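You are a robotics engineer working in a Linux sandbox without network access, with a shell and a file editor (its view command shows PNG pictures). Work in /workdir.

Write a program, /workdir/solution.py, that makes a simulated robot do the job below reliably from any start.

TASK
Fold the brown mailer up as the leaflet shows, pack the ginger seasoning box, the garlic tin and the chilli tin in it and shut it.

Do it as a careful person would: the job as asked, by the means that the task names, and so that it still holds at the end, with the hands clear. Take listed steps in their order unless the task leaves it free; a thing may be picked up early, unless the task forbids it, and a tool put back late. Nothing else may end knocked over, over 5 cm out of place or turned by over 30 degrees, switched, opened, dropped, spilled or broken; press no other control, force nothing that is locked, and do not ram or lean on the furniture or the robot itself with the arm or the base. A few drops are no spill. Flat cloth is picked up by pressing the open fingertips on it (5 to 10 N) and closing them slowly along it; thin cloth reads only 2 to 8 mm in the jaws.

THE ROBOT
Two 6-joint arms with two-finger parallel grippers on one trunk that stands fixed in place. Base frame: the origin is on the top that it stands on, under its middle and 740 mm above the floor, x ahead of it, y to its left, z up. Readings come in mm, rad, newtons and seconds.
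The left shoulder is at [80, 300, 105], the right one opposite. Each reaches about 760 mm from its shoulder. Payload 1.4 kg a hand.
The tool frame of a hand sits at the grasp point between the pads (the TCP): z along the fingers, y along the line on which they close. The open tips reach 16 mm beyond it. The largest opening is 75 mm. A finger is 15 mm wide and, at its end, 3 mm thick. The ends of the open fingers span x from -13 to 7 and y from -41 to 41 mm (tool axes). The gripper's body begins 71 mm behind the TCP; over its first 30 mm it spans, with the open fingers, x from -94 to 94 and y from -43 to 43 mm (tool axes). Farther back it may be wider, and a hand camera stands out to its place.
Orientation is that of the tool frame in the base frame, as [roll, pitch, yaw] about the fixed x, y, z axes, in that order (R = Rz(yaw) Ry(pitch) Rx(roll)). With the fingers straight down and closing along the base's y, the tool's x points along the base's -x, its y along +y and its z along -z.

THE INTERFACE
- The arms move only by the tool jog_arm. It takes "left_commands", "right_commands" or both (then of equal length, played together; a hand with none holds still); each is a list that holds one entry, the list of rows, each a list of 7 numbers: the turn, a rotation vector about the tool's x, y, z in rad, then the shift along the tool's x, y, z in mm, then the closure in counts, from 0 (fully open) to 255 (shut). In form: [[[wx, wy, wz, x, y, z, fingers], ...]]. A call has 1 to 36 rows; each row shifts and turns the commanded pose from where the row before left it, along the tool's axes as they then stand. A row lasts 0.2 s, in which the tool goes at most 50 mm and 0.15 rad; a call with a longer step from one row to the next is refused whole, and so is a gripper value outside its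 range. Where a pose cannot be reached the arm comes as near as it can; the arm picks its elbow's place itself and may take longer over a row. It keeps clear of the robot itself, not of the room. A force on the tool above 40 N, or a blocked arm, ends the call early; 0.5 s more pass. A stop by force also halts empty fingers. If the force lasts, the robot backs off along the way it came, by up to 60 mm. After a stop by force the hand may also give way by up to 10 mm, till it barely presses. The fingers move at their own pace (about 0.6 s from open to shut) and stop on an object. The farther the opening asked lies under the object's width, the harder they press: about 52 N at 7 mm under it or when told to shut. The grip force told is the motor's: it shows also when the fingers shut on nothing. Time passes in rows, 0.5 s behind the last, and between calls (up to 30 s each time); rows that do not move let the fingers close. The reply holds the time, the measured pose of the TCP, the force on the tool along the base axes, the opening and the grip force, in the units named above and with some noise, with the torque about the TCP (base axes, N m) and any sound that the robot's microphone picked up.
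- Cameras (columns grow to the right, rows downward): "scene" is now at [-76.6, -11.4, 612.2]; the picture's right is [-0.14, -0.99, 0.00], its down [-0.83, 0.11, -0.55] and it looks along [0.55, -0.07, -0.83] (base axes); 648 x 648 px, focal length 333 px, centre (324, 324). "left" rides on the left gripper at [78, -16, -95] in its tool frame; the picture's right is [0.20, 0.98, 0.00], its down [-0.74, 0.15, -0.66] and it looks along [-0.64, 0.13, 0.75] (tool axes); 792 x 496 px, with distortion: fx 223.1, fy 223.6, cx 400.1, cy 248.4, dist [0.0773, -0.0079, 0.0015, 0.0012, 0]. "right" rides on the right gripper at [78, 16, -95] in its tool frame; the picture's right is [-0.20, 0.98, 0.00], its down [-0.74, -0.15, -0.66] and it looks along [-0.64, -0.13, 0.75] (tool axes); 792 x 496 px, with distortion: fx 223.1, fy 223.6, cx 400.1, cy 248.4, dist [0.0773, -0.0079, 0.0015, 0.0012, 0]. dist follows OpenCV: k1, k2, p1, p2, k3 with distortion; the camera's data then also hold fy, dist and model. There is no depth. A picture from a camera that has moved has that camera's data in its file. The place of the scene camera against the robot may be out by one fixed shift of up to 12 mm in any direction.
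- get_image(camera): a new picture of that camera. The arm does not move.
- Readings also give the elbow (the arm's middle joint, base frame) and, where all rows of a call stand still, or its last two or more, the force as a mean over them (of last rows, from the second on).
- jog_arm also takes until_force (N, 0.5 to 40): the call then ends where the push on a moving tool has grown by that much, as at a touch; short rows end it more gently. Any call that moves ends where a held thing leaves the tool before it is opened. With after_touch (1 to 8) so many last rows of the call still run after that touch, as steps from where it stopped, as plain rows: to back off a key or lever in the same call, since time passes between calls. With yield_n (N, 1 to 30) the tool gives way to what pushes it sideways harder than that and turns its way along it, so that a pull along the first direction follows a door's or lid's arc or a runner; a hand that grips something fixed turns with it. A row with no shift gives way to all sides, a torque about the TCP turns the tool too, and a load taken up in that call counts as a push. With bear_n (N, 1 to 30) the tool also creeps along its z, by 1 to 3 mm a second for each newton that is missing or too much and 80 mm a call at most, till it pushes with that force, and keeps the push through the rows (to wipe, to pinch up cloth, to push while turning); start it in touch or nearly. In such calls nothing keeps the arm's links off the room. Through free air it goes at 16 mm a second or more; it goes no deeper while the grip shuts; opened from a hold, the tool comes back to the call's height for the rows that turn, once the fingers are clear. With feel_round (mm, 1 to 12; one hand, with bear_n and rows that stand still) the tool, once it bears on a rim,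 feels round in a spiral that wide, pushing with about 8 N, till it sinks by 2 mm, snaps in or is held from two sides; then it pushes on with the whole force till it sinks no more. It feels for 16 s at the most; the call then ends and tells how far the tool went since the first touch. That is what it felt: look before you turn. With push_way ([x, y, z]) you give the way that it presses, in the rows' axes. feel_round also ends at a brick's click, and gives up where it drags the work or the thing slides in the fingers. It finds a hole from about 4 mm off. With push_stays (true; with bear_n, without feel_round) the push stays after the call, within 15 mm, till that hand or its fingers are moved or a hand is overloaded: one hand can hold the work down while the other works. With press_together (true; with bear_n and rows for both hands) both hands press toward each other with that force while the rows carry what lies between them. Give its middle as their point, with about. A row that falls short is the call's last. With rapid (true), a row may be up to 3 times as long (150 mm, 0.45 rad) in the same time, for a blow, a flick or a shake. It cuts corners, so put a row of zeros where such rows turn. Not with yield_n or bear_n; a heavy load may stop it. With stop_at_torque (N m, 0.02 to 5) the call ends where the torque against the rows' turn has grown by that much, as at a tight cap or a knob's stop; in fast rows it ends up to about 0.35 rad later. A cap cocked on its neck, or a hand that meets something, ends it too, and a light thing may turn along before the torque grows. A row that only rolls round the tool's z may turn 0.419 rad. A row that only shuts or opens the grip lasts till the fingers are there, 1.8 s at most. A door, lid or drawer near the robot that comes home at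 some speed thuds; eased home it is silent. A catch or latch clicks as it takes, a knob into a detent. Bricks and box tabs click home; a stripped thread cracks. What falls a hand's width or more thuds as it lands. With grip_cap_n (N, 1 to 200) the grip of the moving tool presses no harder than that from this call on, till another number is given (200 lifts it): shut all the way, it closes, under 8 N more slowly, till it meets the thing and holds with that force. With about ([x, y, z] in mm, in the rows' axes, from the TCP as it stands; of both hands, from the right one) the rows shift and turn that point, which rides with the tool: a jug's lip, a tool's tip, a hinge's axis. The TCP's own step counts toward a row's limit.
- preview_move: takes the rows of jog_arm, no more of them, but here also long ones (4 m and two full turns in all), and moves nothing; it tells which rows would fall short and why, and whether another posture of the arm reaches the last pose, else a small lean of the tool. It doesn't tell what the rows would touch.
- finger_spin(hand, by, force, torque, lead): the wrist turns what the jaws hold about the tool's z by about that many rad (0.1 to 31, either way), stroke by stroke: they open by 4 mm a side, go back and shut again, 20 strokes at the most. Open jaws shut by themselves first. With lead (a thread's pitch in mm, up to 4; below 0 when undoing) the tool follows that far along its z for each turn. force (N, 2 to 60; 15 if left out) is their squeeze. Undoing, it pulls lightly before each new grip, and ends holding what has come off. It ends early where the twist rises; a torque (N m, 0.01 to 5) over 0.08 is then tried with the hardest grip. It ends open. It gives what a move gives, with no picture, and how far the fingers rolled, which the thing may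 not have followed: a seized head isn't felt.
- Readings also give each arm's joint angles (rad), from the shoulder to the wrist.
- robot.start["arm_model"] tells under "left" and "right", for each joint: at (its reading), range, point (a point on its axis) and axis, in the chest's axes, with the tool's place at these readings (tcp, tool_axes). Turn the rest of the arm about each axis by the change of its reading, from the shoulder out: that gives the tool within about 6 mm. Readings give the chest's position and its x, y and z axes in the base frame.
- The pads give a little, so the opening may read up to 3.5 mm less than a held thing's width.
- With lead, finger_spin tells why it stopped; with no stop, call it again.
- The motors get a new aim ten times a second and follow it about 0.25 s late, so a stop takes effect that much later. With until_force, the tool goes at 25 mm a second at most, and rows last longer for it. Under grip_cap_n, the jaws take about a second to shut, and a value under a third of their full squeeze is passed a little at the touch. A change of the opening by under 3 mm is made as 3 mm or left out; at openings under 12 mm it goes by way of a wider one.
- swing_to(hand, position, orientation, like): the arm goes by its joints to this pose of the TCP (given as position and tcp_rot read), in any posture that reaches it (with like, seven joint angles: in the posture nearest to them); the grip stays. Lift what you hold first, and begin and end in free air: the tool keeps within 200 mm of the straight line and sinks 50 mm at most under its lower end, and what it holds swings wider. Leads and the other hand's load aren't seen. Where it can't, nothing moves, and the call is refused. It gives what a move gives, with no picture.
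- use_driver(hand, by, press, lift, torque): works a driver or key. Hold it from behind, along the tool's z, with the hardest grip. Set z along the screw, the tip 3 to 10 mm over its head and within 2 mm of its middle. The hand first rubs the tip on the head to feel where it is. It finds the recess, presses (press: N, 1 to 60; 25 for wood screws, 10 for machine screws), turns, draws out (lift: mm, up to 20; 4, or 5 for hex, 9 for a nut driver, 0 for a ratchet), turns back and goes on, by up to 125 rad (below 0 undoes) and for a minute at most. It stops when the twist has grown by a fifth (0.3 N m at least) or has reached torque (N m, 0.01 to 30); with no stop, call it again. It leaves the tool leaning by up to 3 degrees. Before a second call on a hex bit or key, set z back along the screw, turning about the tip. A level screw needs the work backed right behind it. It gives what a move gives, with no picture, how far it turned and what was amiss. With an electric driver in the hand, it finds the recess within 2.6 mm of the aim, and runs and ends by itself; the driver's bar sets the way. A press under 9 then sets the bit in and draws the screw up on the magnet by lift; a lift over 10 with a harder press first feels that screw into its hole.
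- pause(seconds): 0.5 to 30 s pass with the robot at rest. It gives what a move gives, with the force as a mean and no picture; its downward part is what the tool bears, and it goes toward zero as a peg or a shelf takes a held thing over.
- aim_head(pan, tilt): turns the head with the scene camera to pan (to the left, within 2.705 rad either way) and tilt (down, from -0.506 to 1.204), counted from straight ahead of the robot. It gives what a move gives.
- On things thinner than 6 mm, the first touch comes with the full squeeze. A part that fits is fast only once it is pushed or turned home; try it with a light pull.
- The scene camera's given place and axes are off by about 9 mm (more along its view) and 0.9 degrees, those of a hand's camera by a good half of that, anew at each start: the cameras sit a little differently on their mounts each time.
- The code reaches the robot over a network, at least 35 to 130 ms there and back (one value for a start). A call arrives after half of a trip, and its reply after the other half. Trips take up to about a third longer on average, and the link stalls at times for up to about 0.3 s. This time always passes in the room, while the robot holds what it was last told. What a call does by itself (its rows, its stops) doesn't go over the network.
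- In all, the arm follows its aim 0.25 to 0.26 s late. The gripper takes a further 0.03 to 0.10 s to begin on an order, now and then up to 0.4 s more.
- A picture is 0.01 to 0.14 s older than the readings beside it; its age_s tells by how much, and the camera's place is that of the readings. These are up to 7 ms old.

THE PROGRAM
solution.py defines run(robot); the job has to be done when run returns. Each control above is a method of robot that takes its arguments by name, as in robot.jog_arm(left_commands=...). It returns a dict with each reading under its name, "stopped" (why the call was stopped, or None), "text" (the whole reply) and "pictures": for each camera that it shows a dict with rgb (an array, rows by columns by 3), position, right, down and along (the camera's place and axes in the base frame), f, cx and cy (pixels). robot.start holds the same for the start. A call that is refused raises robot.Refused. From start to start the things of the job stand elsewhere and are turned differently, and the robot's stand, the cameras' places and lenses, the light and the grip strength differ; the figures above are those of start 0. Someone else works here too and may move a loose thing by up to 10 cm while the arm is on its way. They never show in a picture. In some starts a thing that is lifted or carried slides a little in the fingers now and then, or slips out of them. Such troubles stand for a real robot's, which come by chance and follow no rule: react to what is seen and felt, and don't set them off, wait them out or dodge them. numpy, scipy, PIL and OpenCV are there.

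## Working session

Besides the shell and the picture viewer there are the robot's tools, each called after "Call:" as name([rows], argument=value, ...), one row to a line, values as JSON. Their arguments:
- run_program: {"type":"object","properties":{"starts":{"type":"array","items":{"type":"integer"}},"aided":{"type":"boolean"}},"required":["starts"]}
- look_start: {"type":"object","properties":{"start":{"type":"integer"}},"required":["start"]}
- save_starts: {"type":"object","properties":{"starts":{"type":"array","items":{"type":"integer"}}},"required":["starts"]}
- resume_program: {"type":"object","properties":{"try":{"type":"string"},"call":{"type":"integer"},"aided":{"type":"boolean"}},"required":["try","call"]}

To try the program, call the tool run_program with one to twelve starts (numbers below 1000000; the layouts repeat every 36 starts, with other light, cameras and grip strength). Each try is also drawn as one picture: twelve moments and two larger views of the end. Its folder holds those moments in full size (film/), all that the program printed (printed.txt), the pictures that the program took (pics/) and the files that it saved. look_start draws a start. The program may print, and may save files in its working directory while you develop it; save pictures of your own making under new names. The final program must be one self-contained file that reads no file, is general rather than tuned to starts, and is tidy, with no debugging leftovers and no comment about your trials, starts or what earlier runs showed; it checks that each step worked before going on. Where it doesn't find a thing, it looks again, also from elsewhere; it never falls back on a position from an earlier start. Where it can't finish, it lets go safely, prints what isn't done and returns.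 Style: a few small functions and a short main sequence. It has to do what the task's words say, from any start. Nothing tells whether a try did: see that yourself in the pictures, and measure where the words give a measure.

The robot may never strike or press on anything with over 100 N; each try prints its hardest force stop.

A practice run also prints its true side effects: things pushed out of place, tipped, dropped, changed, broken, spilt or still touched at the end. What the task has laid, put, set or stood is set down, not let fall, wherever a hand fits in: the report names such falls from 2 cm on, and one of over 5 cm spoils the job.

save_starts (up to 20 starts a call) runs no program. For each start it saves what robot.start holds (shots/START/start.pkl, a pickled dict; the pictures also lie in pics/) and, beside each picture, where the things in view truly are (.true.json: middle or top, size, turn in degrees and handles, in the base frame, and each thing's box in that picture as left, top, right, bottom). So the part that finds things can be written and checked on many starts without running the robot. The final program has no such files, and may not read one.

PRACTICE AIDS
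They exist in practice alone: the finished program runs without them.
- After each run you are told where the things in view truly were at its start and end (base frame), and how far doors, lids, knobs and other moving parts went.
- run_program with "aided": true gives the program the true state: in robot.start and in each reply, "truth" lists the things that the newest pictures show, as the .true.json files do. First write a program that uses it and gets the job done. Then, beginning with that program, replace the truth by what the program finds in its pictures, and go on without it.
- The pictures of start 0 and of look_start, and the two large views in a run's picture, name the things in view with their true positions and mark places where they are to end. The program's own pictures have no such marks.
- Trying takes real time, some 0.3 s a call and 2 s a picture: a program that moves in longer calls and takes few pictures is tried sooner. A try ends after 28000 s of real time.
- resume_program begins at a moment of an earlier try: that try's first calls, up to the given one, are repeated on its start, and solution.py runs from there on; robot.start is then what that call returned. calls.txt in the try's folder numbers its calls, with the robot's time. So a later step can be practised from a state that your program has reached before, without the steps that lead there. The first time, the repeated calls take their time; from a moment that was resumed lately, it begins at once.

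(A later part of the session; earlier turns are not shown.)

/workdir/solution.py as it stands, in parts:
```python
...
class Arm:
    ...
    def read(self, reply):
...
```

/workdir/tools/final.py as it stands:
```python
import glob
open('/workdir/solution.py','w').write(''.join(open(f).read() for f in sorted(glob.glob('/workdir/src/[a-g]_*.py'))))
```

```bash
cd /workdir; grep -n "^def raise_side" -A62 src/f_skills.py; cat runs/057_start177/printed.txt runs/057_start184/printed.txt
```

```text
322:def raise_side(rig, box, hand):
323-    """The holding hand tips the mailer, so that a finger gets under the side flap; the finger raises it."""
324-    def polar(angle, radius, opening=SHUT):
325-        v, h = radius * heading(angle)[:2]
326-        return on_side(rig, box, hand, 98 + v, h, 50, opening, (min(angle / 50, 1), 0))
327-
328-    holder = rig.holder
329-    wedge = rig.choose(hand, ([on_side(rig, box, hand, v, h, tilt) for v, h in ((243, 70), (243, 9), (216, 9))]
330-                              for tilt in (55, 50, 45)))
331-    rig.swing({hand: wedge[0]})
332-    rig.move({holder: [tipped(rig, box, holder, 7)]}, 8, hold=1)
333-    rig.reach(hand, wedge[1:2], 2)
334-    rig.move({hand: wedge[2:]}, 12)
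335-    rig.move({holder: [tipped(rig, box, holder, 0), on_front(rig, holder, box, box['front'], SHUT, 10)]}, 8, hold=1)
336-    rig.move({hand: [polar(16, 118), polar(28, 116), polar(40, 108), polar(50, 97), polar(62, 90),
337-                     polar(72, 88, 36), polar(86, 88, 44)]}, 15)
338-
339-
340-def roll_over(rig, box, hand):
341-    """One finger backs the outer wall while the other rolls the inner wall over it."""
342-    def astride(angle, radius, outer_v, outer_h, push):
343-        v, h = (98, 65) + radius * heading(90 + angle)[:2]
344-        return on_side(rig, box, hand, v, h, np.degrees(np.arctan2(h - outer_h, outer_v - v)),
345-                       np.hypot(outer_v - v, h - outer_h), push)
346-
347-    rig.move({hand: [astride(25, 26, 112, 56, (2, 0)), astride(50, 28, 107, 52, (3, 2)),
348-                     astride(75, 31, 105, 50, (2, 3)), astride(100, 34, 104, 48, (1, 4)),
349-                     astride(125, 37, 104, 42, (0, 4)), astride(140, 40, 104, 36, (0, 3))]}, 8, hold=SET)
350-
351-
352-def latch_side(rig, box, hand):
353-    """The jaws squeeze a rolled side wall and the palm presses it down. Tells whether both its tabs clicked."""
354-    def jaws(opening, h, press=0, u=-43, slant=48, v=95):
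355-        s, back = -SIDE[hand], box.way(-1, 0, 0)
356-        R = lean(back, slant, -back)
357-        goal = tip_at(box.at(u, s * v, h) + corner(R), R, opening)
358-        return rig.arms[hand].pressing(goal, -press * Z, box.at(20, s * 95, 66))
359-
360-    enough = rig.clicks + 2
361-    rig.move({hand: [jaws(42, 28, 0, 4, 20, 83), jaws(30, 20, 0, 4, 20, 89), jaws(13, 20, 0, 4, 20)]}, 5, hold=2)
362-    rig.move({hand: [jaws(22, 22, 0, 4, 20), jaws(22, 22, 0, -20, 35), jaws(22, 24)]}, 8)
363-    rig.move({hand: [jaws(SHUT, 22)]}, hold=3)
364-    rig.move({hand: [jaws(SHUT, 22)]}, hold=2, grip_cap_n=9)
365-    rig.move({hand: [jaws(SHUT, 14)]}, 4)
366-    for press in (12, 14, 16, 18):
367-        rig.move({hand: [jaws(SHUT, 13, press)]}, 4, hold=3)
368-        rig.move({hand: [jaws(16, 13, press)]}, hold=2, grip_cap_n=200)
369-        if rig.clicks >= enough:
370-            break
371-        rig.move({hand: [jaws(SHUT, 13, press)]}, hold=5, grip_cap_n=15)
372-    rig.move({hand: [jaws(16, 13, 20)]}, 4, hold=2, grip_cap_n=200)
373-    rig.leave(hand, [jaws(16, 24), jaws(30, 24), jaws(30, 100, 0, -20, 40)], 15)
374-    return rig.clicks >= enough
375-
376-
377-# ---------------------------------------------------------------- shutting
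378-
379-def fold_tuck(rig, box, hand):
380-    """The jaws take the tuck flap by its corner and turn it about its crease."""
381-    arm, s, out = rig.arms[hand], -SIDE[hand], outward(box, hand)
382-
383-    def path(slant, back):
384-        def at(tuck, opening, lid=box['lid']):
Trouble at roll_side left - the left side wall does not stay
Trouble at pack ginger - the ginger is not in the hand
The mailer is folded, packed and shut.
Trouble at roll_side left - an arm has met something on its way
Trouble at roll_side left - the left side wall does not stay
The mailer is folded, packed and shut.
```

```bash
cd /workdir; python3 tools/final.py; cp solution.py /tmp/sol_059.py; wc -l solution.py; python3 -m pyflakes solution.py 2>&1 | head; python3 - <<'E'
import ast,re
s=open('/workdir/solution.py').read(); t=ast.parse(s)
names=[n.name for n in ast.walk(t) if isinstance(n,(ast.FunctionDef,ast.ClassDef))]
print('unused',[n for n in names if len(re.findall(r'\b'+n+r'\b',s))<2])
print('long',[i+1 for i,l in enumerate(s.split('\n')) if len(l)>122])
print([l for l in s.split('\n') if re.search(r'truth|open\(|pickle|debug|spy|TODO|start \d|run \d',l)])
E
head -24 solution.py; ls runs | grep -E "start(19[0-9]|20[01])$"
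```

```text
2006 solution.py
python3.13: No module named pyflakes
unused ['run', '__getitem__', '__setitem__']
long [79, 994, 1138]
[]
"""Folds a roll-end mailer from its flat blank, packs three goods in it and shuts it."""
import re
from collections import namedtuple
from contextlib import suppress
from itertools import product

import cv2
import numpy as np
from scipy.ndimage import map_coordinates
from scipy.spatial import cKDTree
from scipy.spatial.transform import Rotation

# ---------------------------------------------------------------- geometry

X, Y, Z = np.eye(3)
HANDS = ('left', 'right')
SIDE = {'left': 1, 'right': -1}
OTHER = {'left': 'right', 'right': 'left'}


class Failed(Exception):
    """A step did not work."""
```

Call:
run_program(starts=[190,191,192,193,194,195,196,197,198,199,200,201], aided=false)

```text
start 190: the program ran to its end; ended at 901 s after 575 calls; force stops 0; side effects: none; picture: runs/059_start190/film.png
truly, at the start (base frame, mm): brown mailer middle [214.0, 167.0, 2.0], turned 116.0 degrees; ginger seasoning box middle [246.0, 532.0, 17.0], turned 107.0 degrees; brown mailer inside top [211.0, 165.0, 3.0], turned 116.0 degrees; garlic tin middle [160.0, 507.0, 17.0], turned 107.0 degrees; chilli tin middle [74.0, 481.0, 17.0], turned 107.0 degrees; brown mailer front wall middle [293.0, 205.0, 2.0], turned to 0.0 degrees (shut 90.0, open 0.0); brown mailer right front ear middle [240.0, 312.0, 2.0], turned to -0.0 degrees (shut 90.0, open 0.0); brown mailer left front ear middle [344.0, 96.0, 2.0], turned to -0.0 degrees (shut 90.0, open 0.0); brown mailer right outer wall middle [158.0, 284.0, 2.0], turned to -0.0 degrees (shut 90.0, open 0.0); brown mailer left outer wall middle [271.0, 50.0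, 2.0], turned to -0.0 degrees (shut 90.0, open 0.0); brown mailer left wall top middle [286.0, 18.0, 2.0], turned to 0.0 degrees (shut 90.0, open 0.0); brown mailer left inner wall middle [301.0, -13.0, 2.0], turned to 0.0 degrees (shut 90.0, open 0.0); brown mailer back wall middle [135.0, 128.0, 2.0], turned to -0.0 degrees (shut 90.0, open 0.0); white prep board middle [160.0, 507.0, 4.0], turned 107.0 degrees; brown mailer right back ear middle [84.0, 237.0, 2.0], turned to 0.0 degrees (shut 90.0, open 0.0); brown mailer left back ear middle [189.0, 21.0, 2.0], turned to 0.0 degrees (shut 90.0, open 0.0)
truly, at the end (base frame, mm): brown mailer left wall top middle [266.0, 127.0, 65.0], turned to 89.6 degrees (shut 90.0, open 0.0); brown mailer right wall top middle [265.0, -64.0, 65.0], turned to 89.4 degrees (shut 90.0, open 0.0); brown mailer left outer wall middle [266.0, 130.0, 33.0], turned to 89.6 degrees (shut 90.0, open 0.0); brown mailer left inner wall middle [266.0, 123.0, 34.0], turned to 89.7 degrees (shut 90.0, open 0.0); brown mailer left lid wing middle [267.0, 117.0, 39.0], turned to 92.7 degrees (shut 90.0, open 0.0); brown mailer right outer wall middle [265.0, -67.0, 33.0], turned to 89.6 degrees (shut 90.0, open 0.0); brown mailer right inner wall middle [265.0, -60.0, 34.0], turned to 90.0 degrees (shut 90.0, open 0.0); brown mailer right lid wing middle [266.0, -54.0, 39.0], turned to 94.2 degrees (shut 90.0, open 0.0); white prep board middle [162.0, 507.0, 4.0], turned 106.0 degrees; brown mailer lid middle [266.0, 31.0, 62.0], turned to 91.2 degrees (shut 90.0, open 0.0); brown mailer front wall middle [209.0, 32.0, 33.0], turned to 89.2 degrees (shut 90.0, open 0.0); brown mailer tuck flap middle [212.0, 32.0, 32.0], turned to 88.4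 degrees (shut 90.0, open 0.0); brown mailer back wall middle [322.0, 31.0, 33.0], turned to 91.2 degrees (shut 90.0, open 0.0); mailer leaflet middle [-196.0, 244.0, 133.0], turned 100.0 degrees
truly, parts that move: brown mailer front wall turns from 90 (shut) to 0 (open) degrees: 0 at the start, 0 to 121.3 on the way, 89.2 at the end; brown mailer right front ear turns from 90 (shut) to 0 (open) degrees: -0 at the start, -0 to 149.4 on the way, 89.5 at the end; brown mailer left front ear turns from 90 (shut) to 0 (open) degrees: -0 at the start, -0 to 148.3 on the way, 89.5 at the end; brown mailer right outer wall turns from 90 (shut) to 0 (open) degrees: -0 at the start, -0 to 90.4 on the way, 89.6 at the end; brown mailer left outer wall turns from 90 (shut) to 0 (open) degrees: -0 at the start, -0 to 90.4 on the way, 89.6 at the end; brown mailer left wall top turns from 90 (shut) to 0 (open) degrees: 0 at the start, -0.1 to 99 on the way, 89.6 at the end; brown mailer left inner wall turns from 90 (shut) to 0 (open) degrees: 0 at the start, -0.1 to 109.1 on the way, 89.7 at the end; brown mailer back wall turns from 90 (shut) to 0 (open) degrees: -0 at the start, -0.2 to 150.4 on the way, 91.2 at the end
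The mailer is folded, packed and shut.

start 191: the program ran to its end; ended at 1126 s after 735 calls; force stops 0; side effects: none; picture: runs/059_start191/film.png
truly, at the start (base frame, mm): brown mailer middle [264.0, 194.0, 2.0], turned 84.0 degrees; ginger seasoning box middle [327.0, 588.0, 17.0], turned 97.0 degrees; brown mailer inside top [260.0, 195.0, 3.0], turned 84.0 degrees; garlic tin middle [237.0, 578.0, 17.0], turned 97.0 degrees; chilli tin middle [148.0, 567.0, 17.0], turned 97.0 degrees; brown mailer right front ear middle [362.0, 305.0, 2.0], turned to -0.0 degrees (shut 90.0, open 0.0); brown mailer front wall middle [352.0, 186.0, 2.0], turned to 0.0 degrees (shut 90.0, open 0.0); brown mailer right outer wall middle [277.0, 324.0, 2.0], turned to -0.0 degrees (shut 90.0, open 0.0); brown mailer right wall top middle [280.0, 358.0, 2.0], turned to 0.0 degrees (shut 90.0, open 0.0); brown mailer right inner wall middle [283.0, 392.0, 2.0], turned to 0.0 degrees (shut 90.0, open 0.0); brown mailer right back ear middle [190.0, 322.0, 2.0], turned to 0.0 degrees (shut 90.0, open 0.0); brown mailer left front ear middle [339.0, 66.0, 2.0], turned to -0.0 degrees (shut 90.0, open 0.0); brown mailer back wall middle [176.0, 203.0, 2.0], turned to -0.0 degrees (shut 90.0, open 0.0); brown mailer left outer wall middle [252.0, 65.0, 2.0], turned to -0.0 degrees (shut 90.0, open 0.0); brown mailer right lid wing middle [101.0, 321.0, 2.0], turned to 0.0 degrees (shut 90.0, open 0.0); brown mailer left wall top middle [248.0, 30.0, 2.0], turned to 0.0 degrees (shut 90.0, open 0.0)
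truly, at the end (base frame, mm): brown mailer left wall top middle [268.0, 125.0, 65.0], turned to 87.7 degrees (shut 90.0, open 0.0); brown mailer right wall top middle [265.0, -65.0, 65.0], turned to 89.2 degrees (shut 90.0, open 0.0); brown mailer left outer wall middle [268.0, 129.0, 33.0], turned to 89.6 degrees (shut 90.0, open 0.0); brown mailer left inner wall middle [268.0, 122.0, 34.0], turned to 91.6 degrees (shut 90.0, open 0.0); brown mailer left lid wing middle [268.0, 116.0, 39.0], turned to 92.8 degrees (shut 90.0, open 0.0); brown mailer right outer wall middle [265.0, -68.0, 33.0], turned to 89.6 degrees (shut 90.0, open 0.0); brown mailer right inner wall middle [265.0, -61.0, 34.0], turned to 90.1 degrees (shut 90.0, open 0.0); brown mailer right lid wing middle [266.0, -56.0, 39.0], turned to 91.7 degrees (shut 90.0, open 0.0); brown mailer lid middle [266.0, 30.0, 62.0], turned to 91.2 degrees (shut 90.0, open 0.0); brown mailer front wall middle [209.0, 31.0, 33.0], turned to 89.2 degrees (shut 90.0, open 0.0); brown mailer tuck flap middle [212.0, 31.0, 32.0], turned to 88.4 degrees (shut 90.0, open 0.0); brown mailer back wall middle [322.0, 29.0, 33.0], turned to 91.2 degrees (shut 90.0, open 0.0); white prep board middle [240.0, 578.0, 4.0], turned 97.0 degrees; mailer leaflet middle [-145.0, 361.0, 133.0], turned 90.0 degrees
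truly, parts that move: brown mailer right front ear turns from 90 (shut) to 0 (open) degrees: -0 at the start, -0 to 160.3 on the way, 89.5 at the end; brown mailer front wall turns from 90 (shut) to 0 (open) degrees: 0 at the start, 0 to 106 on the way, 89.2 at the end; brown mailer right outer wall turns from 90 (shut) to 0 (open) degrees: -0 at the start, -0 to 90.4 on the way, 89.6 at the end; brown mailer right wall top turns from 90 (shut) to 0 (open) degrees: 0 at the start, -0.1 to 98.9 on the way, 89.2 at the end; brown mailer right inner wall turns from 90 (shut) to 0 (open) degrees: 0 at the start, -0.1 to 109.2 on the way, 90.1 at the end; brown mailer right back ear turns from 90 (shut) to 0 (open) degrees: 0 at the start, -22.7 to 152.9 on the way, 89.5 at the end; brown mailer left front ear turns from 90 (shut) to 0 (open) degrees: -0 at the start, -0 to 144.1 on the way, 89.5 at the end; brown mailer back wall turns from 90 (shut) to 0 (open) degrees: -0 at the start, -0.1 to 153.9 on the way, 91.2 at the end
Trying the back again: the left arm cannot reach [493. 196.  84.]
Trying the back again: the left arm cannot reach [496. 197.  81.]
Trying the back again: the left arm cannot reach [492. 195.  82.]
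Trouble at raise_back_wall - the back will not fold
Trying the back again: the left arm cannot reach [487. 192.  82.]
Trying the back again: the left arm cannot reach [489. 192.  81.]
Trouble at pack ginger - the ginger is not in the hand
Trouble at pack garlic - the garlic is not in the hand
Trouble at pack garlic - the garlic is not in the hand
The mailer is folded, packed and shut.

start 192: the program ran to its end; ended at 913 s after 575 calls; force stops 1, the hardest at 40 N; side effects: none; picture: runs/059_start192/film.png
truly, at the start (base frame, mm): brown mailer middle [226.0, 138.0, 2.0], turned 69.0 degrees; ginger seasoning box middle [303.0, 507.0, 17.0], turned 89.0 degrees; brown mailer inside top [222.0, 140.0, 3.0], turned 69.0 degrees; garlic tin middle [213.0, 509.0, 17.0], turned 89.0 degrees; chilli tin middle [123.0, 510.0, 17.0], turned 89.0 degrees; brown mailer right front ear middle [350.0, 219.0, 2.0], turned to -0.0 degrees (shut 90.0, open 0.0); brown mailer right inner wall middle [297.0, 324.0, 2.0], turned to 0.0 degrees (shut 90.0, open 0.0); brown mailer right wall top middle [285.0, 292.0, 2.0], turned to 0.0 degrees (shut 90.0, open 0.0); brown mailer right outer wall middle [273.0, 260.0, 2.0], turned to -0.0 degrees (shut 90.0, open 0.0); brown mailer front wall middle [308.0, 107.0, 2.0], turned to 0.0 degrees (shut 90.0, open 0.0); brown mailer right back ear middle [188.0, 281.0, 2.0], turned to 0.0 degrees (shut 90.0, open 0.0); white prep board middle [213.0, 509.0, 4.0], turned 89.0 degrees; brown mailer back wall middle [144.0, 170.0, 2.0], turned to -0.0 degrees (shut 90.0, open 0.0); brown mailer right lid wing middle [102.0, 304.0, 2.0], turned to 0.0 degrees (shut 90.0, open 0.0); brown mailer left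 front ear middle [264.0, -5.0, 2.0], turned to -0.0 degrees (shut 90.0, open 0.0); brown mailer left inner wall middle [154.0, -47.0, 2.0], turned to 0.0 degrees (shut 90.0, open 0.0)
truly, at the end (base frame, mm): brown mailer left wall top middle [262.0, 126.0, 65.0], turned to 88.0 degrees (shut 90.0, open 0.0); brown mailer right wall top middle [266.0, -64.0, 65.0], turned to 89.1 degrees (shut 90.0, open 0.0); brown mailer left outer wall middle [262.0, 130.0, 33.0], turned to 89.6 degrees (shut 90.0, open 0.0); brown mailer left inner wall middle [262.0, 123.0, 34.0], turned to 91.3 degrees (shut 90.0, open 0.0); brown mailer left lid wing middle [263.0, 116.0, 39.0], turned to 94.0 degrees (shut 90.0, open 0.0); brown mailer right outer wall middle [266.0, -67.0, 33.0], turned to 89.6 degrees (shut 90.0, open 0.0); brown mailer right inner wall middle [266.0, -60.0, 34.0], turned to 90.3 degrees (shut 90.0, open 0.0); brown mailer right lid wing middle [267.0, -55.0, 39.0], turned to 92.2 degrees (shut 90.0, open 0.0); white prep board middle [213.0, 509.0, 4.0], turned 89.0 degrees; brown mailer lid middle [264.0, 31.0, 62.0], turned to 91.2 degrees (shut 90.0, open 0.0); brown mailer front wall middle [207.0, 30.0, 33.0], turned to 89.2 degrees (shut 90.0, open 0.0); brown mailer tuck flap middle [210.0, 30.0, 32.0], turned to 88.4 degrees (shut 90.0, open 0.0); brown mailer back wall middle [320.0, 32.0, 33.0], turned to 91.2 degrees (shut 90.0, open 0.0)
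truly, parts that move: brown mailer right front ear turns from 90 (shut) to 0 (open) degrees: -0 at the start, -0 to 156.6 on the way, 89.5 at the end; brown mailer right inner wall turns from 90 (shut) to 0 (open) degrees: 0 at the start, 0 to 107.6 on the way, 90.3 at the end; brown mailer right wall top turns from 90 (shut) to 0 (open) degrees: 0 at the start, -0.1 to 99.5 on the way, 89.1 at the end; brown mailer right outer wall turns from 90 (shut) to 0 (open) degrees: -0 at the start, -0 to 90.4 on the way, 89.6 at the end; brown mailer front wall turns from 90 (shut) to 0 (open) degrees: 0 at the start, 0 to 106.9 on the way, 89.2 at the end; brown mailer right back ear turns from 90 (shut) to 0 (open) degrees: 0 at the start, -17.1 to 136.2 on the way, 89.5 at the end; brown mailer back wall turns from 90 (shut) to 0 (open) degrees: -0 at the start, -0.1 to 150.5 on the way, 91.2 at the end; brown mailer right lid wing turns from 90 (shut) to 0 (open) degrees: 0 at the start, 0 to 157.2 on the way, 92.2 at the end
The mailer is folded, packed and shut.

start 193: the program ran to its end; ended at 906 s after 545 calls; force stops 0; side effects: none; picture: runs/059_start193/film.png
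truly, at the start (base frame, mm): brown mailer middle [261.0, 204.0, 2.0], turned 97.0 degrees; ginger seasoning box middle [308.0, 583.0, 17.0], turned 112.0 degrees; brown mailer inside top [257.0, 203.0, 3.0], turned 97.0 degrees; garlic tin middle [225.0, 549.0, 17.0], turned 112.0 degrees; chilli tin middle [142.0, 516.0, 17.0], turned 112.0 degrees; brown mailer right front ear middle [332.0, 334.0, 2.0], turned to -0.0 degrees (shut 90.0, open 0.0); brown mailer front wall middle [348.0, 215.0, 2.0], turned to 0.0 degrees (shut 90.0, open 0.0); brown mailer right outer wall middle [245.0, 333.0, 2.0], turned to -0.0 degrees (shut 90.0, open 0.0); brown mailer right wall top middle [241.0, 368.0, 2.0], turned to 0.0 degrees (shut 90.0, open 0.0); brown mailer right inner wall middle [237.0, 402.0, 2.0], turned to 0.0 degrees (shut 90.0, open 0.0); brown mailer left front ear middle [361.0, 95.0, 2.0], turned to -0.0 degrees (shut 90.0, open 0.0); brown mailer right back ear middle [160.0, 313.0, 2.0], turned to 0.0 degrees (shut 90.0, open 0.0); brown mailer back wall middle [173.0, 193.0, 2.0], turned to -0.0 degrees (shut 90.0, open 0.0); brown mailer left outer wall middle [277.0, 75.0, 2.0], turned to -0.0 degrees (shut 90.0, open 0.0); brown mailer left wall top middle [281.0, 40.0, 2.0], turned to 0.0 degrees (shut 90.0, open 0.0); brown mailer left back ear middle [189.0, 74.0, 2.0], turned to 0.0 degrees (shut 90.0, open 0.0)
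truly, at the end (base frame, mm): brown mailer left wall top middle [263.0, 124.0, 65.0], turned to 88.3 degrees (shut 90.0, open 0.0); brown mailer right wall top middle [265.0, -67.0, 65.0], turned to 89.3 degrees (shut 90.0, open 0.0); brown mailer left outer wall middle [263.0, 127.0, 33.0], turned to 89.6 degrees (shut 90.0, open 0.0); brown mailer left inner wall middle [263.0, 120.0, 34.0], turned to 91.1 degrees (shut 90.0, open 0.0); brown mailer left lid wing middle [264.0, 115.0, 39.0], turned to 92.8 degrees (shut 90.0, open 0.0); brown mailer right outer wall middle [265.0, -70.0, 33.0], turned to 89.6 degrees (shut 90.0, open 0.0); brown mailer right inner wall middle [265.0, -63.0, 34.0], turned to 90.0 degrees (shut 90.0, open 0.0); brown mailer right lid wing middle [266.0, -57.0, 39.0], turned to 92.8 degrees (shut 90.0, open 0.0); brown mailer lid middle [265.0, 29.0, 62.0], turned to 91.2 degrees (shut 90.0, open 0.0); white prep board middle [226.0, 549.0, 4.0], turned 112.0 degrees; brown mailer front wall middle [207.0, 28.0, 33.0], turned to 89.2 degrees (shut 90.0, open 0.0); brown mailer tuck flap middle [210.0, 28.0, 32.0], turned to 88.4 degrees (shut 90.0, open 0.0); brown mailer back wall middle [320.0, 29.0, 33.0], turned to 91.2 degrees (shut 90.0, open 0.0); mailer leaflet middle [-167.0, 273.0, 133.0], turned 80.0 degrees
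truly, parts that move: brown mailer right front ear turns from 90 (shut) to 0 (open) degrees: -0 at the start, -0 to 151.2 on the way, 89.5 at the end; brown mailer front wall turns from 90 (shut) to 0 (open) degrees: 0 at the start, 0 to 126.4 on the way, 89.2 at the end; brown mailer right outer wall turns from 90 (shut) to 0 (open) degrees: -0 at the start, -0 to 90.4 on the way, 89.6 at the end; brown mailer right wall top turns from 90 (shut) to 0 (open) degrees: 0 at the start, -0.1 to 99.5 on the way, 89.3 at the end; brown mailer right inner wall turns from 90 (shut) to 0 (open) degrees: 0 at the start, -0.1 to 111.4 on the way, 90 at the end; brown mailer left front ear turns from 90 (shut) to 0 (open) degrees: -0 at the start, -0 to 147.4 on the way, 89.5 at the end; brown mailer right back ear turns from 90 (shut) to 0 (open) degrees: 0 at the start, -18.1 to 144.8 on the way, 90 at the end; brown mailer back wall turns from 90 (shut) to 0 (open) degrees: -0 at the start, -0.1 to 151 on the way, 91.2 at the end
The mailer is folded, packed and shut.

start 194: the program ran to its end; ended at 958 s after 634 calls; force stops 1, the hardest at 40 N; side effects: none; picture: runs/059_start194/film.png
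truly, at the start (base frame, mm): brown mailer middle [259.0, -182.0, 2.0], turned 58.0 degrees; ginger seasoning box middle [112.0, 122.0, 17.0], turned -87.0 degrees; brown mailer inside top [256.0, -180.0, 3.0], turned 58.0 degrees; garlic tin middle [202.0, 127.0, 17.0], turned -87.0 degrees; chilli tin middle [292.0, 132.0, 17.0], turned -87.0 degrees; brown mailer front wall middle [333.0, -229.0, 2.0], turned to 0.0 degrees (shut 90.0, open 0.0); brown mailer left front ear middle [268.0, -330.0, 2.0], turned to -0.0 degrees (shut 90.0, open 0.0); brown mailer right front ear middle [397.0, -127.0, 2.0], turned to -0.0 degrees (shut 90.0, open 0.0); brown mailer left outer wall middle [190.0, -292.0, 2.0], turned to -0.0 degrees (shut 90.0, open 0.0); brown mailer left wall top middle [171.0, -321.0, 2.0], turned to 0.0 degrees (shut 90.0, open 0.0); brown mailer right outer wall middle [329.0, -72.0, 2.0], turned to -0.0 degrees (shut 90.0, open 0.0); brown mailer left inner wall middle [153.0, -350.0, 2.0], turned to 0.0 degrees (shut 90.0, open 0.0); brown mailer right wall top middle [347.0, -43.0, 2.0], turned to 0.0 degrees (shut 90.0, open 0.0); white prep board middle [202.0, 127.0, 4.0], turned -87.0 degrees; brown mailer back wall middle [185.0, -135.0, 2.0], turned to -0.0 degrees (shut 90.0, open 0.0); brown mailer left back ear middle [122.0, -237.0, 2.0], turned to 0.0 degrees (shut 90.0, open 0.0)
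truly, at the end (base frame, mm): brown mailer right wall top middle [265.0, -150.0, 65.0], turned to 89.0 degrees (shut 90.0, open 0.0); brown mailer right outer wall middle [265.0, -154.0, 33.0], turned to 89.6 degrees (shut 90.0, open 0.0); brown mailer right lid wing middle [266.0, -140.0, 39.0], turned to 94.2 degrees (shut 90.0, open 0.0); brown mailer right inner wall middle [265.0, -146.0, 34.0], turned to 90.3 degrees (shut 90.0, open 0.0); brown mailer lid middle [266.0, -55.0, 62.0], turned to 91.2 degrees (shut 90.0, open 0.0); brown mailer front wall middle [208.0, -55.0, 33.0], turned to 89.2 degrees (shut 90.0, open 0.0); brown mailer tuck flap middle [211.0, -55.0, 32.0], turned to 88.4 degrees (shut 90.0, open 0.0); brown mailer back wall middle [321.0, -55.0, 33.0], turned to 91.1 degrees (shut 90.0, open 0.0); brown mailer left wall top middle [266.0, 40.0, 65.0], turned to 88.0 degrees (shut 90.0, open 0.0); brown mailer left lid wing middle [267.0, 31.0, 39.0], turned to 92.4 degrees (shut 90.0, open 0.0); brown mailer left inner wall middle [266.0, 36.0, 34.0], turned to 91.4 degrees (shut 90.0, open 0.0); brown mailer left outer wall middle [266.0, 44.0, 33.0], turned to 89.6 degrees (shut 90.0, open 0.0); white prep board middle [215.0, 144.0, 4.0], turned -89.0 degrees
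truly, parts that move: brown mailer front wall turns from 90 (shut) to 0 (open) degrees: 0 at the start, 0 to 106.9 on the way, 89.2 at the end; brown mailer left front ear turns from 90 (shut) to 0 (open) degrees: -0 at the start, -0 to 154.7 on the way, 89.5 at the end; brown mailer right front ear turns from 90 (shut) to 0 (open) degrees: -0 at the start, -0 to 154.1 on the way, 89.5 at the end; brown mailer left outer wall turns from 90 (shut) to 0 (open) degrees: -0 at the start, -0 to 90.4 on the way, 89.6 at the end; brown mailer left wall top turns from 90 (shut) to 0 (open) degrees: 0 at the start, 0 to 96 on the way, 88 at the end; brown mailer right outer wall turns from 90 (shut) to 0 (open) degrees: -0 at the start, -0 to 90.4 on the way, 89.6 at the end; brown mailer left inner wall turns from 90 (shut) to 0 (open) degrees: 0 at the start, 0 to 111.2 on the way, 91.4 at the end; brown mailer right wall top turns from 90 (shut) to 0 (open) degrees: 0 at the start, -0.1 to 99.6 on the way, 89 at the end
Trouble at pack garlic - the garlic is not in the hand
The mailer is folded, packed and shut.

start 195: the program ran to its end; ended at 939 s after 625 calls; force stops 1, the hardest at 40 N; side effects: none; picture: runs/059_start195/film.png
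truly, at the start (base frame, mm): brown mailer middle [243.0, 228.0, 2.0], turned 116.0 degrees; ginger seasoning box middle [338.0, 640.0, 17.0], turned 104.0 degrees; brown mailer inside top [239.0, 226.0, 3.0], turned 116.0 degrees; garlic tin middle [251.0, 617.0, 17.0], turned 104.0 degrees; chilli tin middle [163.0, 595.0, 17.0], turned 104.0 degrees; brown mailer front wall middle [322.0, 266.0, 2.0], turned to 0.0 degrees (shut 90.0, open 0.0); brown mailer left front ear middle [373.0, 158.0, 2.0], turned to -0.0 degrees (shut 90.0, open 0.0); brown mailer right front ear middle [269.0, 374.0, 2.0], turned to -0.0 degrees (shut 90.0, open 0.0); brown mailer left outer wall middle [300.0, 111.0, 2.0], turned to -0.0 degrees (shut 90.0, open 0.0); brown mailer right outer wall middle [186.0, 345.0, 2.0], turned to -0.0 degrees (shut 90.0, open 0.0); brown mailer left wall top middle [315.0, 80.0, 2.0], turned to 0.0 degrees (shut 90.0, open 0.0); brown mailer left inner wall middle [330.0, 49.0, 2.0], turned to 0.0 degrees (shut 90.0, open 0.0); brown mailer back wall middle [164.0, 190.0, 2.0], turned to -0.0 degrees (shut 90.0, open 0.0); brown mailer right inner wall middle [156.0, 407.0, 2.0], turned to 0.0 degrees (shut 90.0, open 0.0); brown mailer left back ear middle [218.0, 82.0, 2.0], turned to 0.0 degrees (shut 90.0, open 0.0); brown mailer right back ear middle [113.0, 298.0, 2.0], turned to 0.0 degrees (shut 90.0, open 0.0)
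truly, at the end (base frame, mm): brown mailer left wall top middle [267.0, 125.0, 65.0], turned to 87.7 degrees (shut 90.0, open 0.0); brown mailer right wall top middle [267.0, -65.0, 65.0], turned to 89.8 degrees (shut 90.0, open 0.0); brown mailer left outer wall middle [267.0, 128.0, 33.0], turned to 89.6 degrees (shut 90.0, open 0.0); brown mailer left inner wall middle [267.0, 121.0, 34.0], turned to 91.6 degrees (shut 90.0, open 0.0); brown mailer left lid wing middle [268.0, 115.0, 39.0], turned to 93.3 degrees (shut 90.0, open 0.0); brown mailer right outer wall middle [267.0, -69.0, 33.0], turned to 89.6 degrees (shut 90.0, open 0.0); brown mailer right inner wall middle [267.0, -62.0, 34.0], turned to 89.6 degrees (shut 90.0, open 0.0); brown mailer right lid wing middle [268.0, -56.0, 39.0], turned to 92.8 degrees (shut 90.0, open 0.0); brown mailer lid middle [267.0, 30.0, 62.0], turned to 91.2 degrees (shut 90.0, open 0.0); brown mailer front wall middle [210.0, 30.0, 33.0], turned to 89.2 degrees (shut 90.0, open 0.0); brown mailer tuck flap middle [213.0, 30.0, 32.0], turned to 88.4 degrees (shut 90.0, open 0.0); brown mailer back wall middle [323.0, 30.0, 33.0], turned to 91.2 degrees (shut 90.0, open 0.0); white prep board middle [252.0, 618.0, 4.0], turned 104.0 degrees; mailer leaflet middle [-155.0, 282.0, 133.0], turned 83.0 degrees
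truly, parts that move: brown mailer front wall turns from 90 (shut) to 0 (open) degrees: 0 at the start, 0 to 117.4 on the way, 89.2 at the end; brown mailer left front ear turns from 90 (shut) to 0 (open) degrees: -0 at the start, -0 to 148.8 on the way, 89.5 at the end; brown mailer right front ear turns from 90 (shut) to 0 (open) degrees: -0 at the start, -0 to 150.5 on the way, 89.5 at the end; brown mailer left outer wall turns from 90 (shut) to 0 (open) degrees: -0 at the start, -0 to 90.4 on the way, 89.6 at the end; brown mailer right outer wall turns from 90 (shut) to 0 (open) degrees: -0 at the start, -0 to 90.4 on the way, 89.6 at the end; brown mailer left wall top turns from 90 (shut) to 0 (open) degrees: 0 at the start, -0.1 to 97.7 on the way, 87.7 at the end; brown mailer left inner wall turns from 90 (shut) to 0 (open) degrees: 0 at the start, -0.1 to 109.3 on the way, 91.6 at the end; brown mailer back wall turns from 90 (shut) to 0 (open) degrees: -0 at the start, -0.1 to 151.2 on the way, 91.2 at the end
Trouble at pack ginger - the ginger is not in the hand
The mailer is folded, packed and shut.

start 196: the program ran to its end; ended at 928 s after 599 calls; force stops 0; side effects: none; picture: runs/059_start196/film.png
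truly, at the start (base frame, mm): brown mailer middle [214.0, -196.0, 2.0], turned 117.0 degrees; ginger seasoning box middle [216.0, 158.0, 17.0], turned 92.0 degrees; brown mailer inside top [210.0, -198.0, 3.0], turned 117.0 degrees; garlic tin middle [126.0, 155.0, 17.0], turned 92.0 degrees; chilli tin middle [36.0, 152.0, 17.0], turned 92.0 degrees; brown mailer left front ear middle [345.0, -265.0, 2.0], turned to -0.0 degrees (shut 90.0, open 0.0); brown mailer left wall top middle [288.0, -344.0, 2.0], turned to 0.0 degrees (shut 90.0, open 0.0); brown mailer left inner wall middle [303.0, -374.0, 2.0], turned to 0.0 degrees (shut 90.0, open 0.0); brown mailer left outer wall middle [272.0, -312.0, 2.0], turned to -0.0 degrees (shut 90.0, open 0.0); brown mailer front wall middle [292.0, -157.0, 2.0], turned to 0.0 degrees (shut 90.0, open 0.0); brown mailer left back ear middle [190.0, -342.0, 2.0], turned to 0.0 degrees (shut 90.0, open 0.0); brown mailer back wall middle [135.0, -236.0, 2.0], turned to -0.0 degrees (shut 90.0, open 0.0); brown mailer right front ear middle [237.0, -50.0, 2.0], turned to -0.0 degrees (shut 90.0, open 0.0); white prep board middle [126.0, 155.0, 4.0], turned 92.0 degrees; brown mailer right outer wall middle [155.0, -80.0, 2.0], turned to -0.0 degrees (shut 90.0, open 0.0); brown mailer lid middle [58.0, -274.0, 2.0], turned to -0.0 degrees (shut 90.0, open 0.0)
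truly, at the end (base frame, mm): brown mailer right wall top middle [256.0, -121.0, 65.0], turned to 89.8 degrees (shut 90.0, open 0.0); brown mailer right outer wall middle [256.0, -124.0, 33.0], turned to 89.6 degrees (shut 90.0, open 0.0); brown mailer right inner wall middle [256.0, -117.0, 34.0], turned to 89.6 degrees (shut 90.0, open 0.0); brown mailer right lid wing middle [257.0, -111.0, 39.0], turned to 92.8 degrees (shut 90.0, open 0.0); brown mailer lid middle [258.0, -25.0, 62.0], turned to 91.2 degrees (shut 90.0, open 0.0); brown mailer tuck flap middle [204.0, -25.0, 32.0], turned to 88.4 degrees (shut 90.0, open 0.0); brown mailer front wall middle [201.0, -25.0, 33.0], turned to 89.2 degrees (shut 90.0, open 0.0); brown mailer back wall middle [314.0, -26.0, 33.0], turned to 91.1 degrees (shut 90.0, open 0.0); brown mailer left wall top middle [259.0, 70.0, 65.0], turned to 88.5 degrees (shut 90.0, open 0.0); brown mailer left lid wing middle [260.0, 60.0, 39.0], turned to 92.5 degrees (shut 90.0, open 0.0); brown mailer left inner wall middle [259.0, 66.0, 34.0], turned to 90.8 degrees (shut 90.0, open 0.0); brown mailer left outer wall middle [259.0, 73.0, 33.0], turned to 89.6 degrees (shut 90.0, open 0.0); white prep board middle [146.0, 168.0, 4.0], turned 91.0 degrees
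truly, parts that move: brown mailer left front ear turns from 90 (shut) to 0 (open) degrees: -0 at the start, -0 to 151.5 on the way, 89.5 at the end; brown mailer left wall top turns from 90 (shut) to 0 (open) degrees: 0 at the start, -0.1 to 97.8 on the way, 88.5 at the end; brown mailer left inner wall turns from 90 (shut) to 0 (open) degrees: 0 at the start, -0.1 to 110.6 on the way, 90.8 at the end; brown mailer left outer wall turns from 90 (shut) to 0 (open) degrees: -0 at the start, -0 to 90.7 on the way, 89.6 at the end; brown mailer front wall turns from 90 (shut) to 0 (open) degrees: 0 at the start, 0 to 106.3 on the way, 89.2 at the end; brown mailer left back ear turns from 90 (shut) to 0 (open) degrees: 0 at the start, -23.6 to 148 on the way, 89.5 at the end; brown mailer back wall turns from 90 (shut) to 0 (open) degrees: -0 at the start, -0.1 to 146.3 on the way, 91.1 at the end; brown mailer right front ear turns from 90 (shut) to 0 (open) degrees: -0 at the start, -0 to 158 on the way, 89.5 at the end
The mailer is folded, packed and shut.

start 197: the program ran to its end; ended at 926 s after 575 calls; force stops 0; side effects: none; picture: runs/059_start197/film.png
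truly, at the start (base frame, mm): brown mailer middle [231.0, -241.0, 2.0], turned 123.0 degrees; ginger seasoning box middle [318.0, 42.0, 17.0], turned 84.0 degrees; brown mailer inside top [227.0, -243.0, 3.0], turned 123.0 degrees; garlic tin middle [229.0, 52.0, 17.0], turned 84.0 degrees; chilli tin middle [139.0, 62.0, 17.0], turned 84.0 degrees; brown mailer left front ear middle [369.0, -294.0, 2.0], turned to -0.0 degrees (shut 90.0, open 0.0); brown mailer left outer wall middle [302.0, -350.0, 2.0], turned to -0.0 degrees (shut 90.0, open 0.0); brown mailer left wall top middle [321.0, -379.0, 2.0], turned to 0.0 degrees (shut 90.0, open 0.0); brown mailer left inner wall middle [339.0, -408.0, 2.0], turned to 0.0 degrees (shut 90.0, open 0.0); brown mailer front wall middle [304.0, -193.0, 2.0], turned to 0.0 degrees (shut 90.0, open 0.0); brown mailer left back ear middle [224.0, -389.0, 2.0], turned to 0.0 degrees (shut 90.0, open 0.0); brown mailer back wall middle [157.0, -289.0, 2.0], turned to -0.0 degrees (shut 90.0, open 0.0); brown mailer right front ear middle [238.0, -93.0, 2.0], turned to -0.0 degrees (shut 90.0, open 0.0); brown mailer left lid wing middle [144.0, -429.0, 2.0], turned to 0.0 degrees (shut 90.0, open 0.0); brown mailer right outer wall middle [160.0, -132.0, 2.0], turned to -0.0 degrees (shut 90.0, open 0.0); white prep board middle [229.0, 52.0, 4.0], turned 84.0 degrees
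truly, at the end (base frame, mm): brown mailer middle [267.0, -135.0, 2.0], turned -91.0 degrees; garlic tin middle [233.0, 67.0, 17.0], turned 84.0 degrees; brown mailer right wall top middle [264.0, -231.0, 65.0], turned to 89.7 degrees (shut 90.0, open 0.0); brown mailer right lid wing middle [265.0, -221.0, 39.0], turned to 92.7 degrees (shut 90.0, open 0.0); brown mailer right front ear middle [233.0, -230.0, 32.0], turned to 89.5 degrees (shut 90.0, open 0.0); brown mailer right outer wall middle [264.0, -234.0, 33.0], turned to 89.6 degrees (shut 90.0, open 0.0); brown mailer right inner wall middle [264.0, -227.0, 34.0], turned to 89.6 degrees (shut 90.0, open 0.0); brown mailer lid middle [267.0, -135.0, 62.0], turned to 91.2 degrees (shut 90.0, open 0.0); brown mailer front wall middle [210.0, -134.0, 33.0], turned to 89.2 degrees (shut 90.0, open 0.0); brown mailer tuck flap middle [213.0, -134.0, 32.0], turned to 88.4 degrees (shut 90.0, open 0.0); brown mailer back wall middle [322.0, -137.0, 33.0], turned to 91.1 degrees (shut 90.0, open 0.0); brown mailer left wall top middle [269.0, -40.0, 65.0], turned to 88.9 degrees (shut 90.0, open 0.0); brown mailer left lid wing middle [269.0, -49.0, 39.0], turned to 92.4 degrees (shut 90.0, open 0.0); brown mailer left inner wall middle [269.0, -44.0, 34.0], turned to 90.4 degrees (shut 90.0, open 0.0); brown mailer left outer wall middle [269.0, -37.0, 33.0], turned to 89.6 degrees (shut 90.0, open 0.0); white prep board middle [233.0, 67.0, 4.0], turned 84.0 degrees
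truly, parts that move: brown mailer left front ear turns from 90 (shut) to 0 (open) degrees: -0 at the start, -0 to 151 on the way, 89.5 at the end; brown mailer left outer wall turns from 90 (shut) to 0 (open) degrees: -0 at the start, -0 to 90.4 on the way, 89.6 at the end; brown mailer left wall top turns from 90 (shut) to 0 (open) degrees: 0 at the start, -0.1 to 96 on the way, 88.9 at the end; brown mailer left inner wall turns from 90 (shut) to 0 (open) degrees: 0 at the start, 0 to 108.1 on the way, 90.4 at the end; brown mailer front wall turns from 90 (shut) to 0 (open) degrees: 0 at the start, 0 to 106.8 on the way, 89.2 at the end; brown mailer left back ear turns from 90 (shut) to 0 (open) degrees: 0 at the start, -27.8 to 143 on the way, 89.5 at the end; brown mailer back wall turns from 90 (shut) to 0 (open) degrees: -0 at the start, -0.1 to 148.2 on the way, 91.1 at the end; brown mailer right front ear turns from 90 (shut) to 0 (open) degrees: -0 at the start, -0 to 158.2 on the way, 89.5 at the end
The mailer is folded, packed and shut.

start 198: the program ran to its end; ended at 975 s after 625 calls; force stops 0; side effects: none; picture: runs/059_start198/film.png
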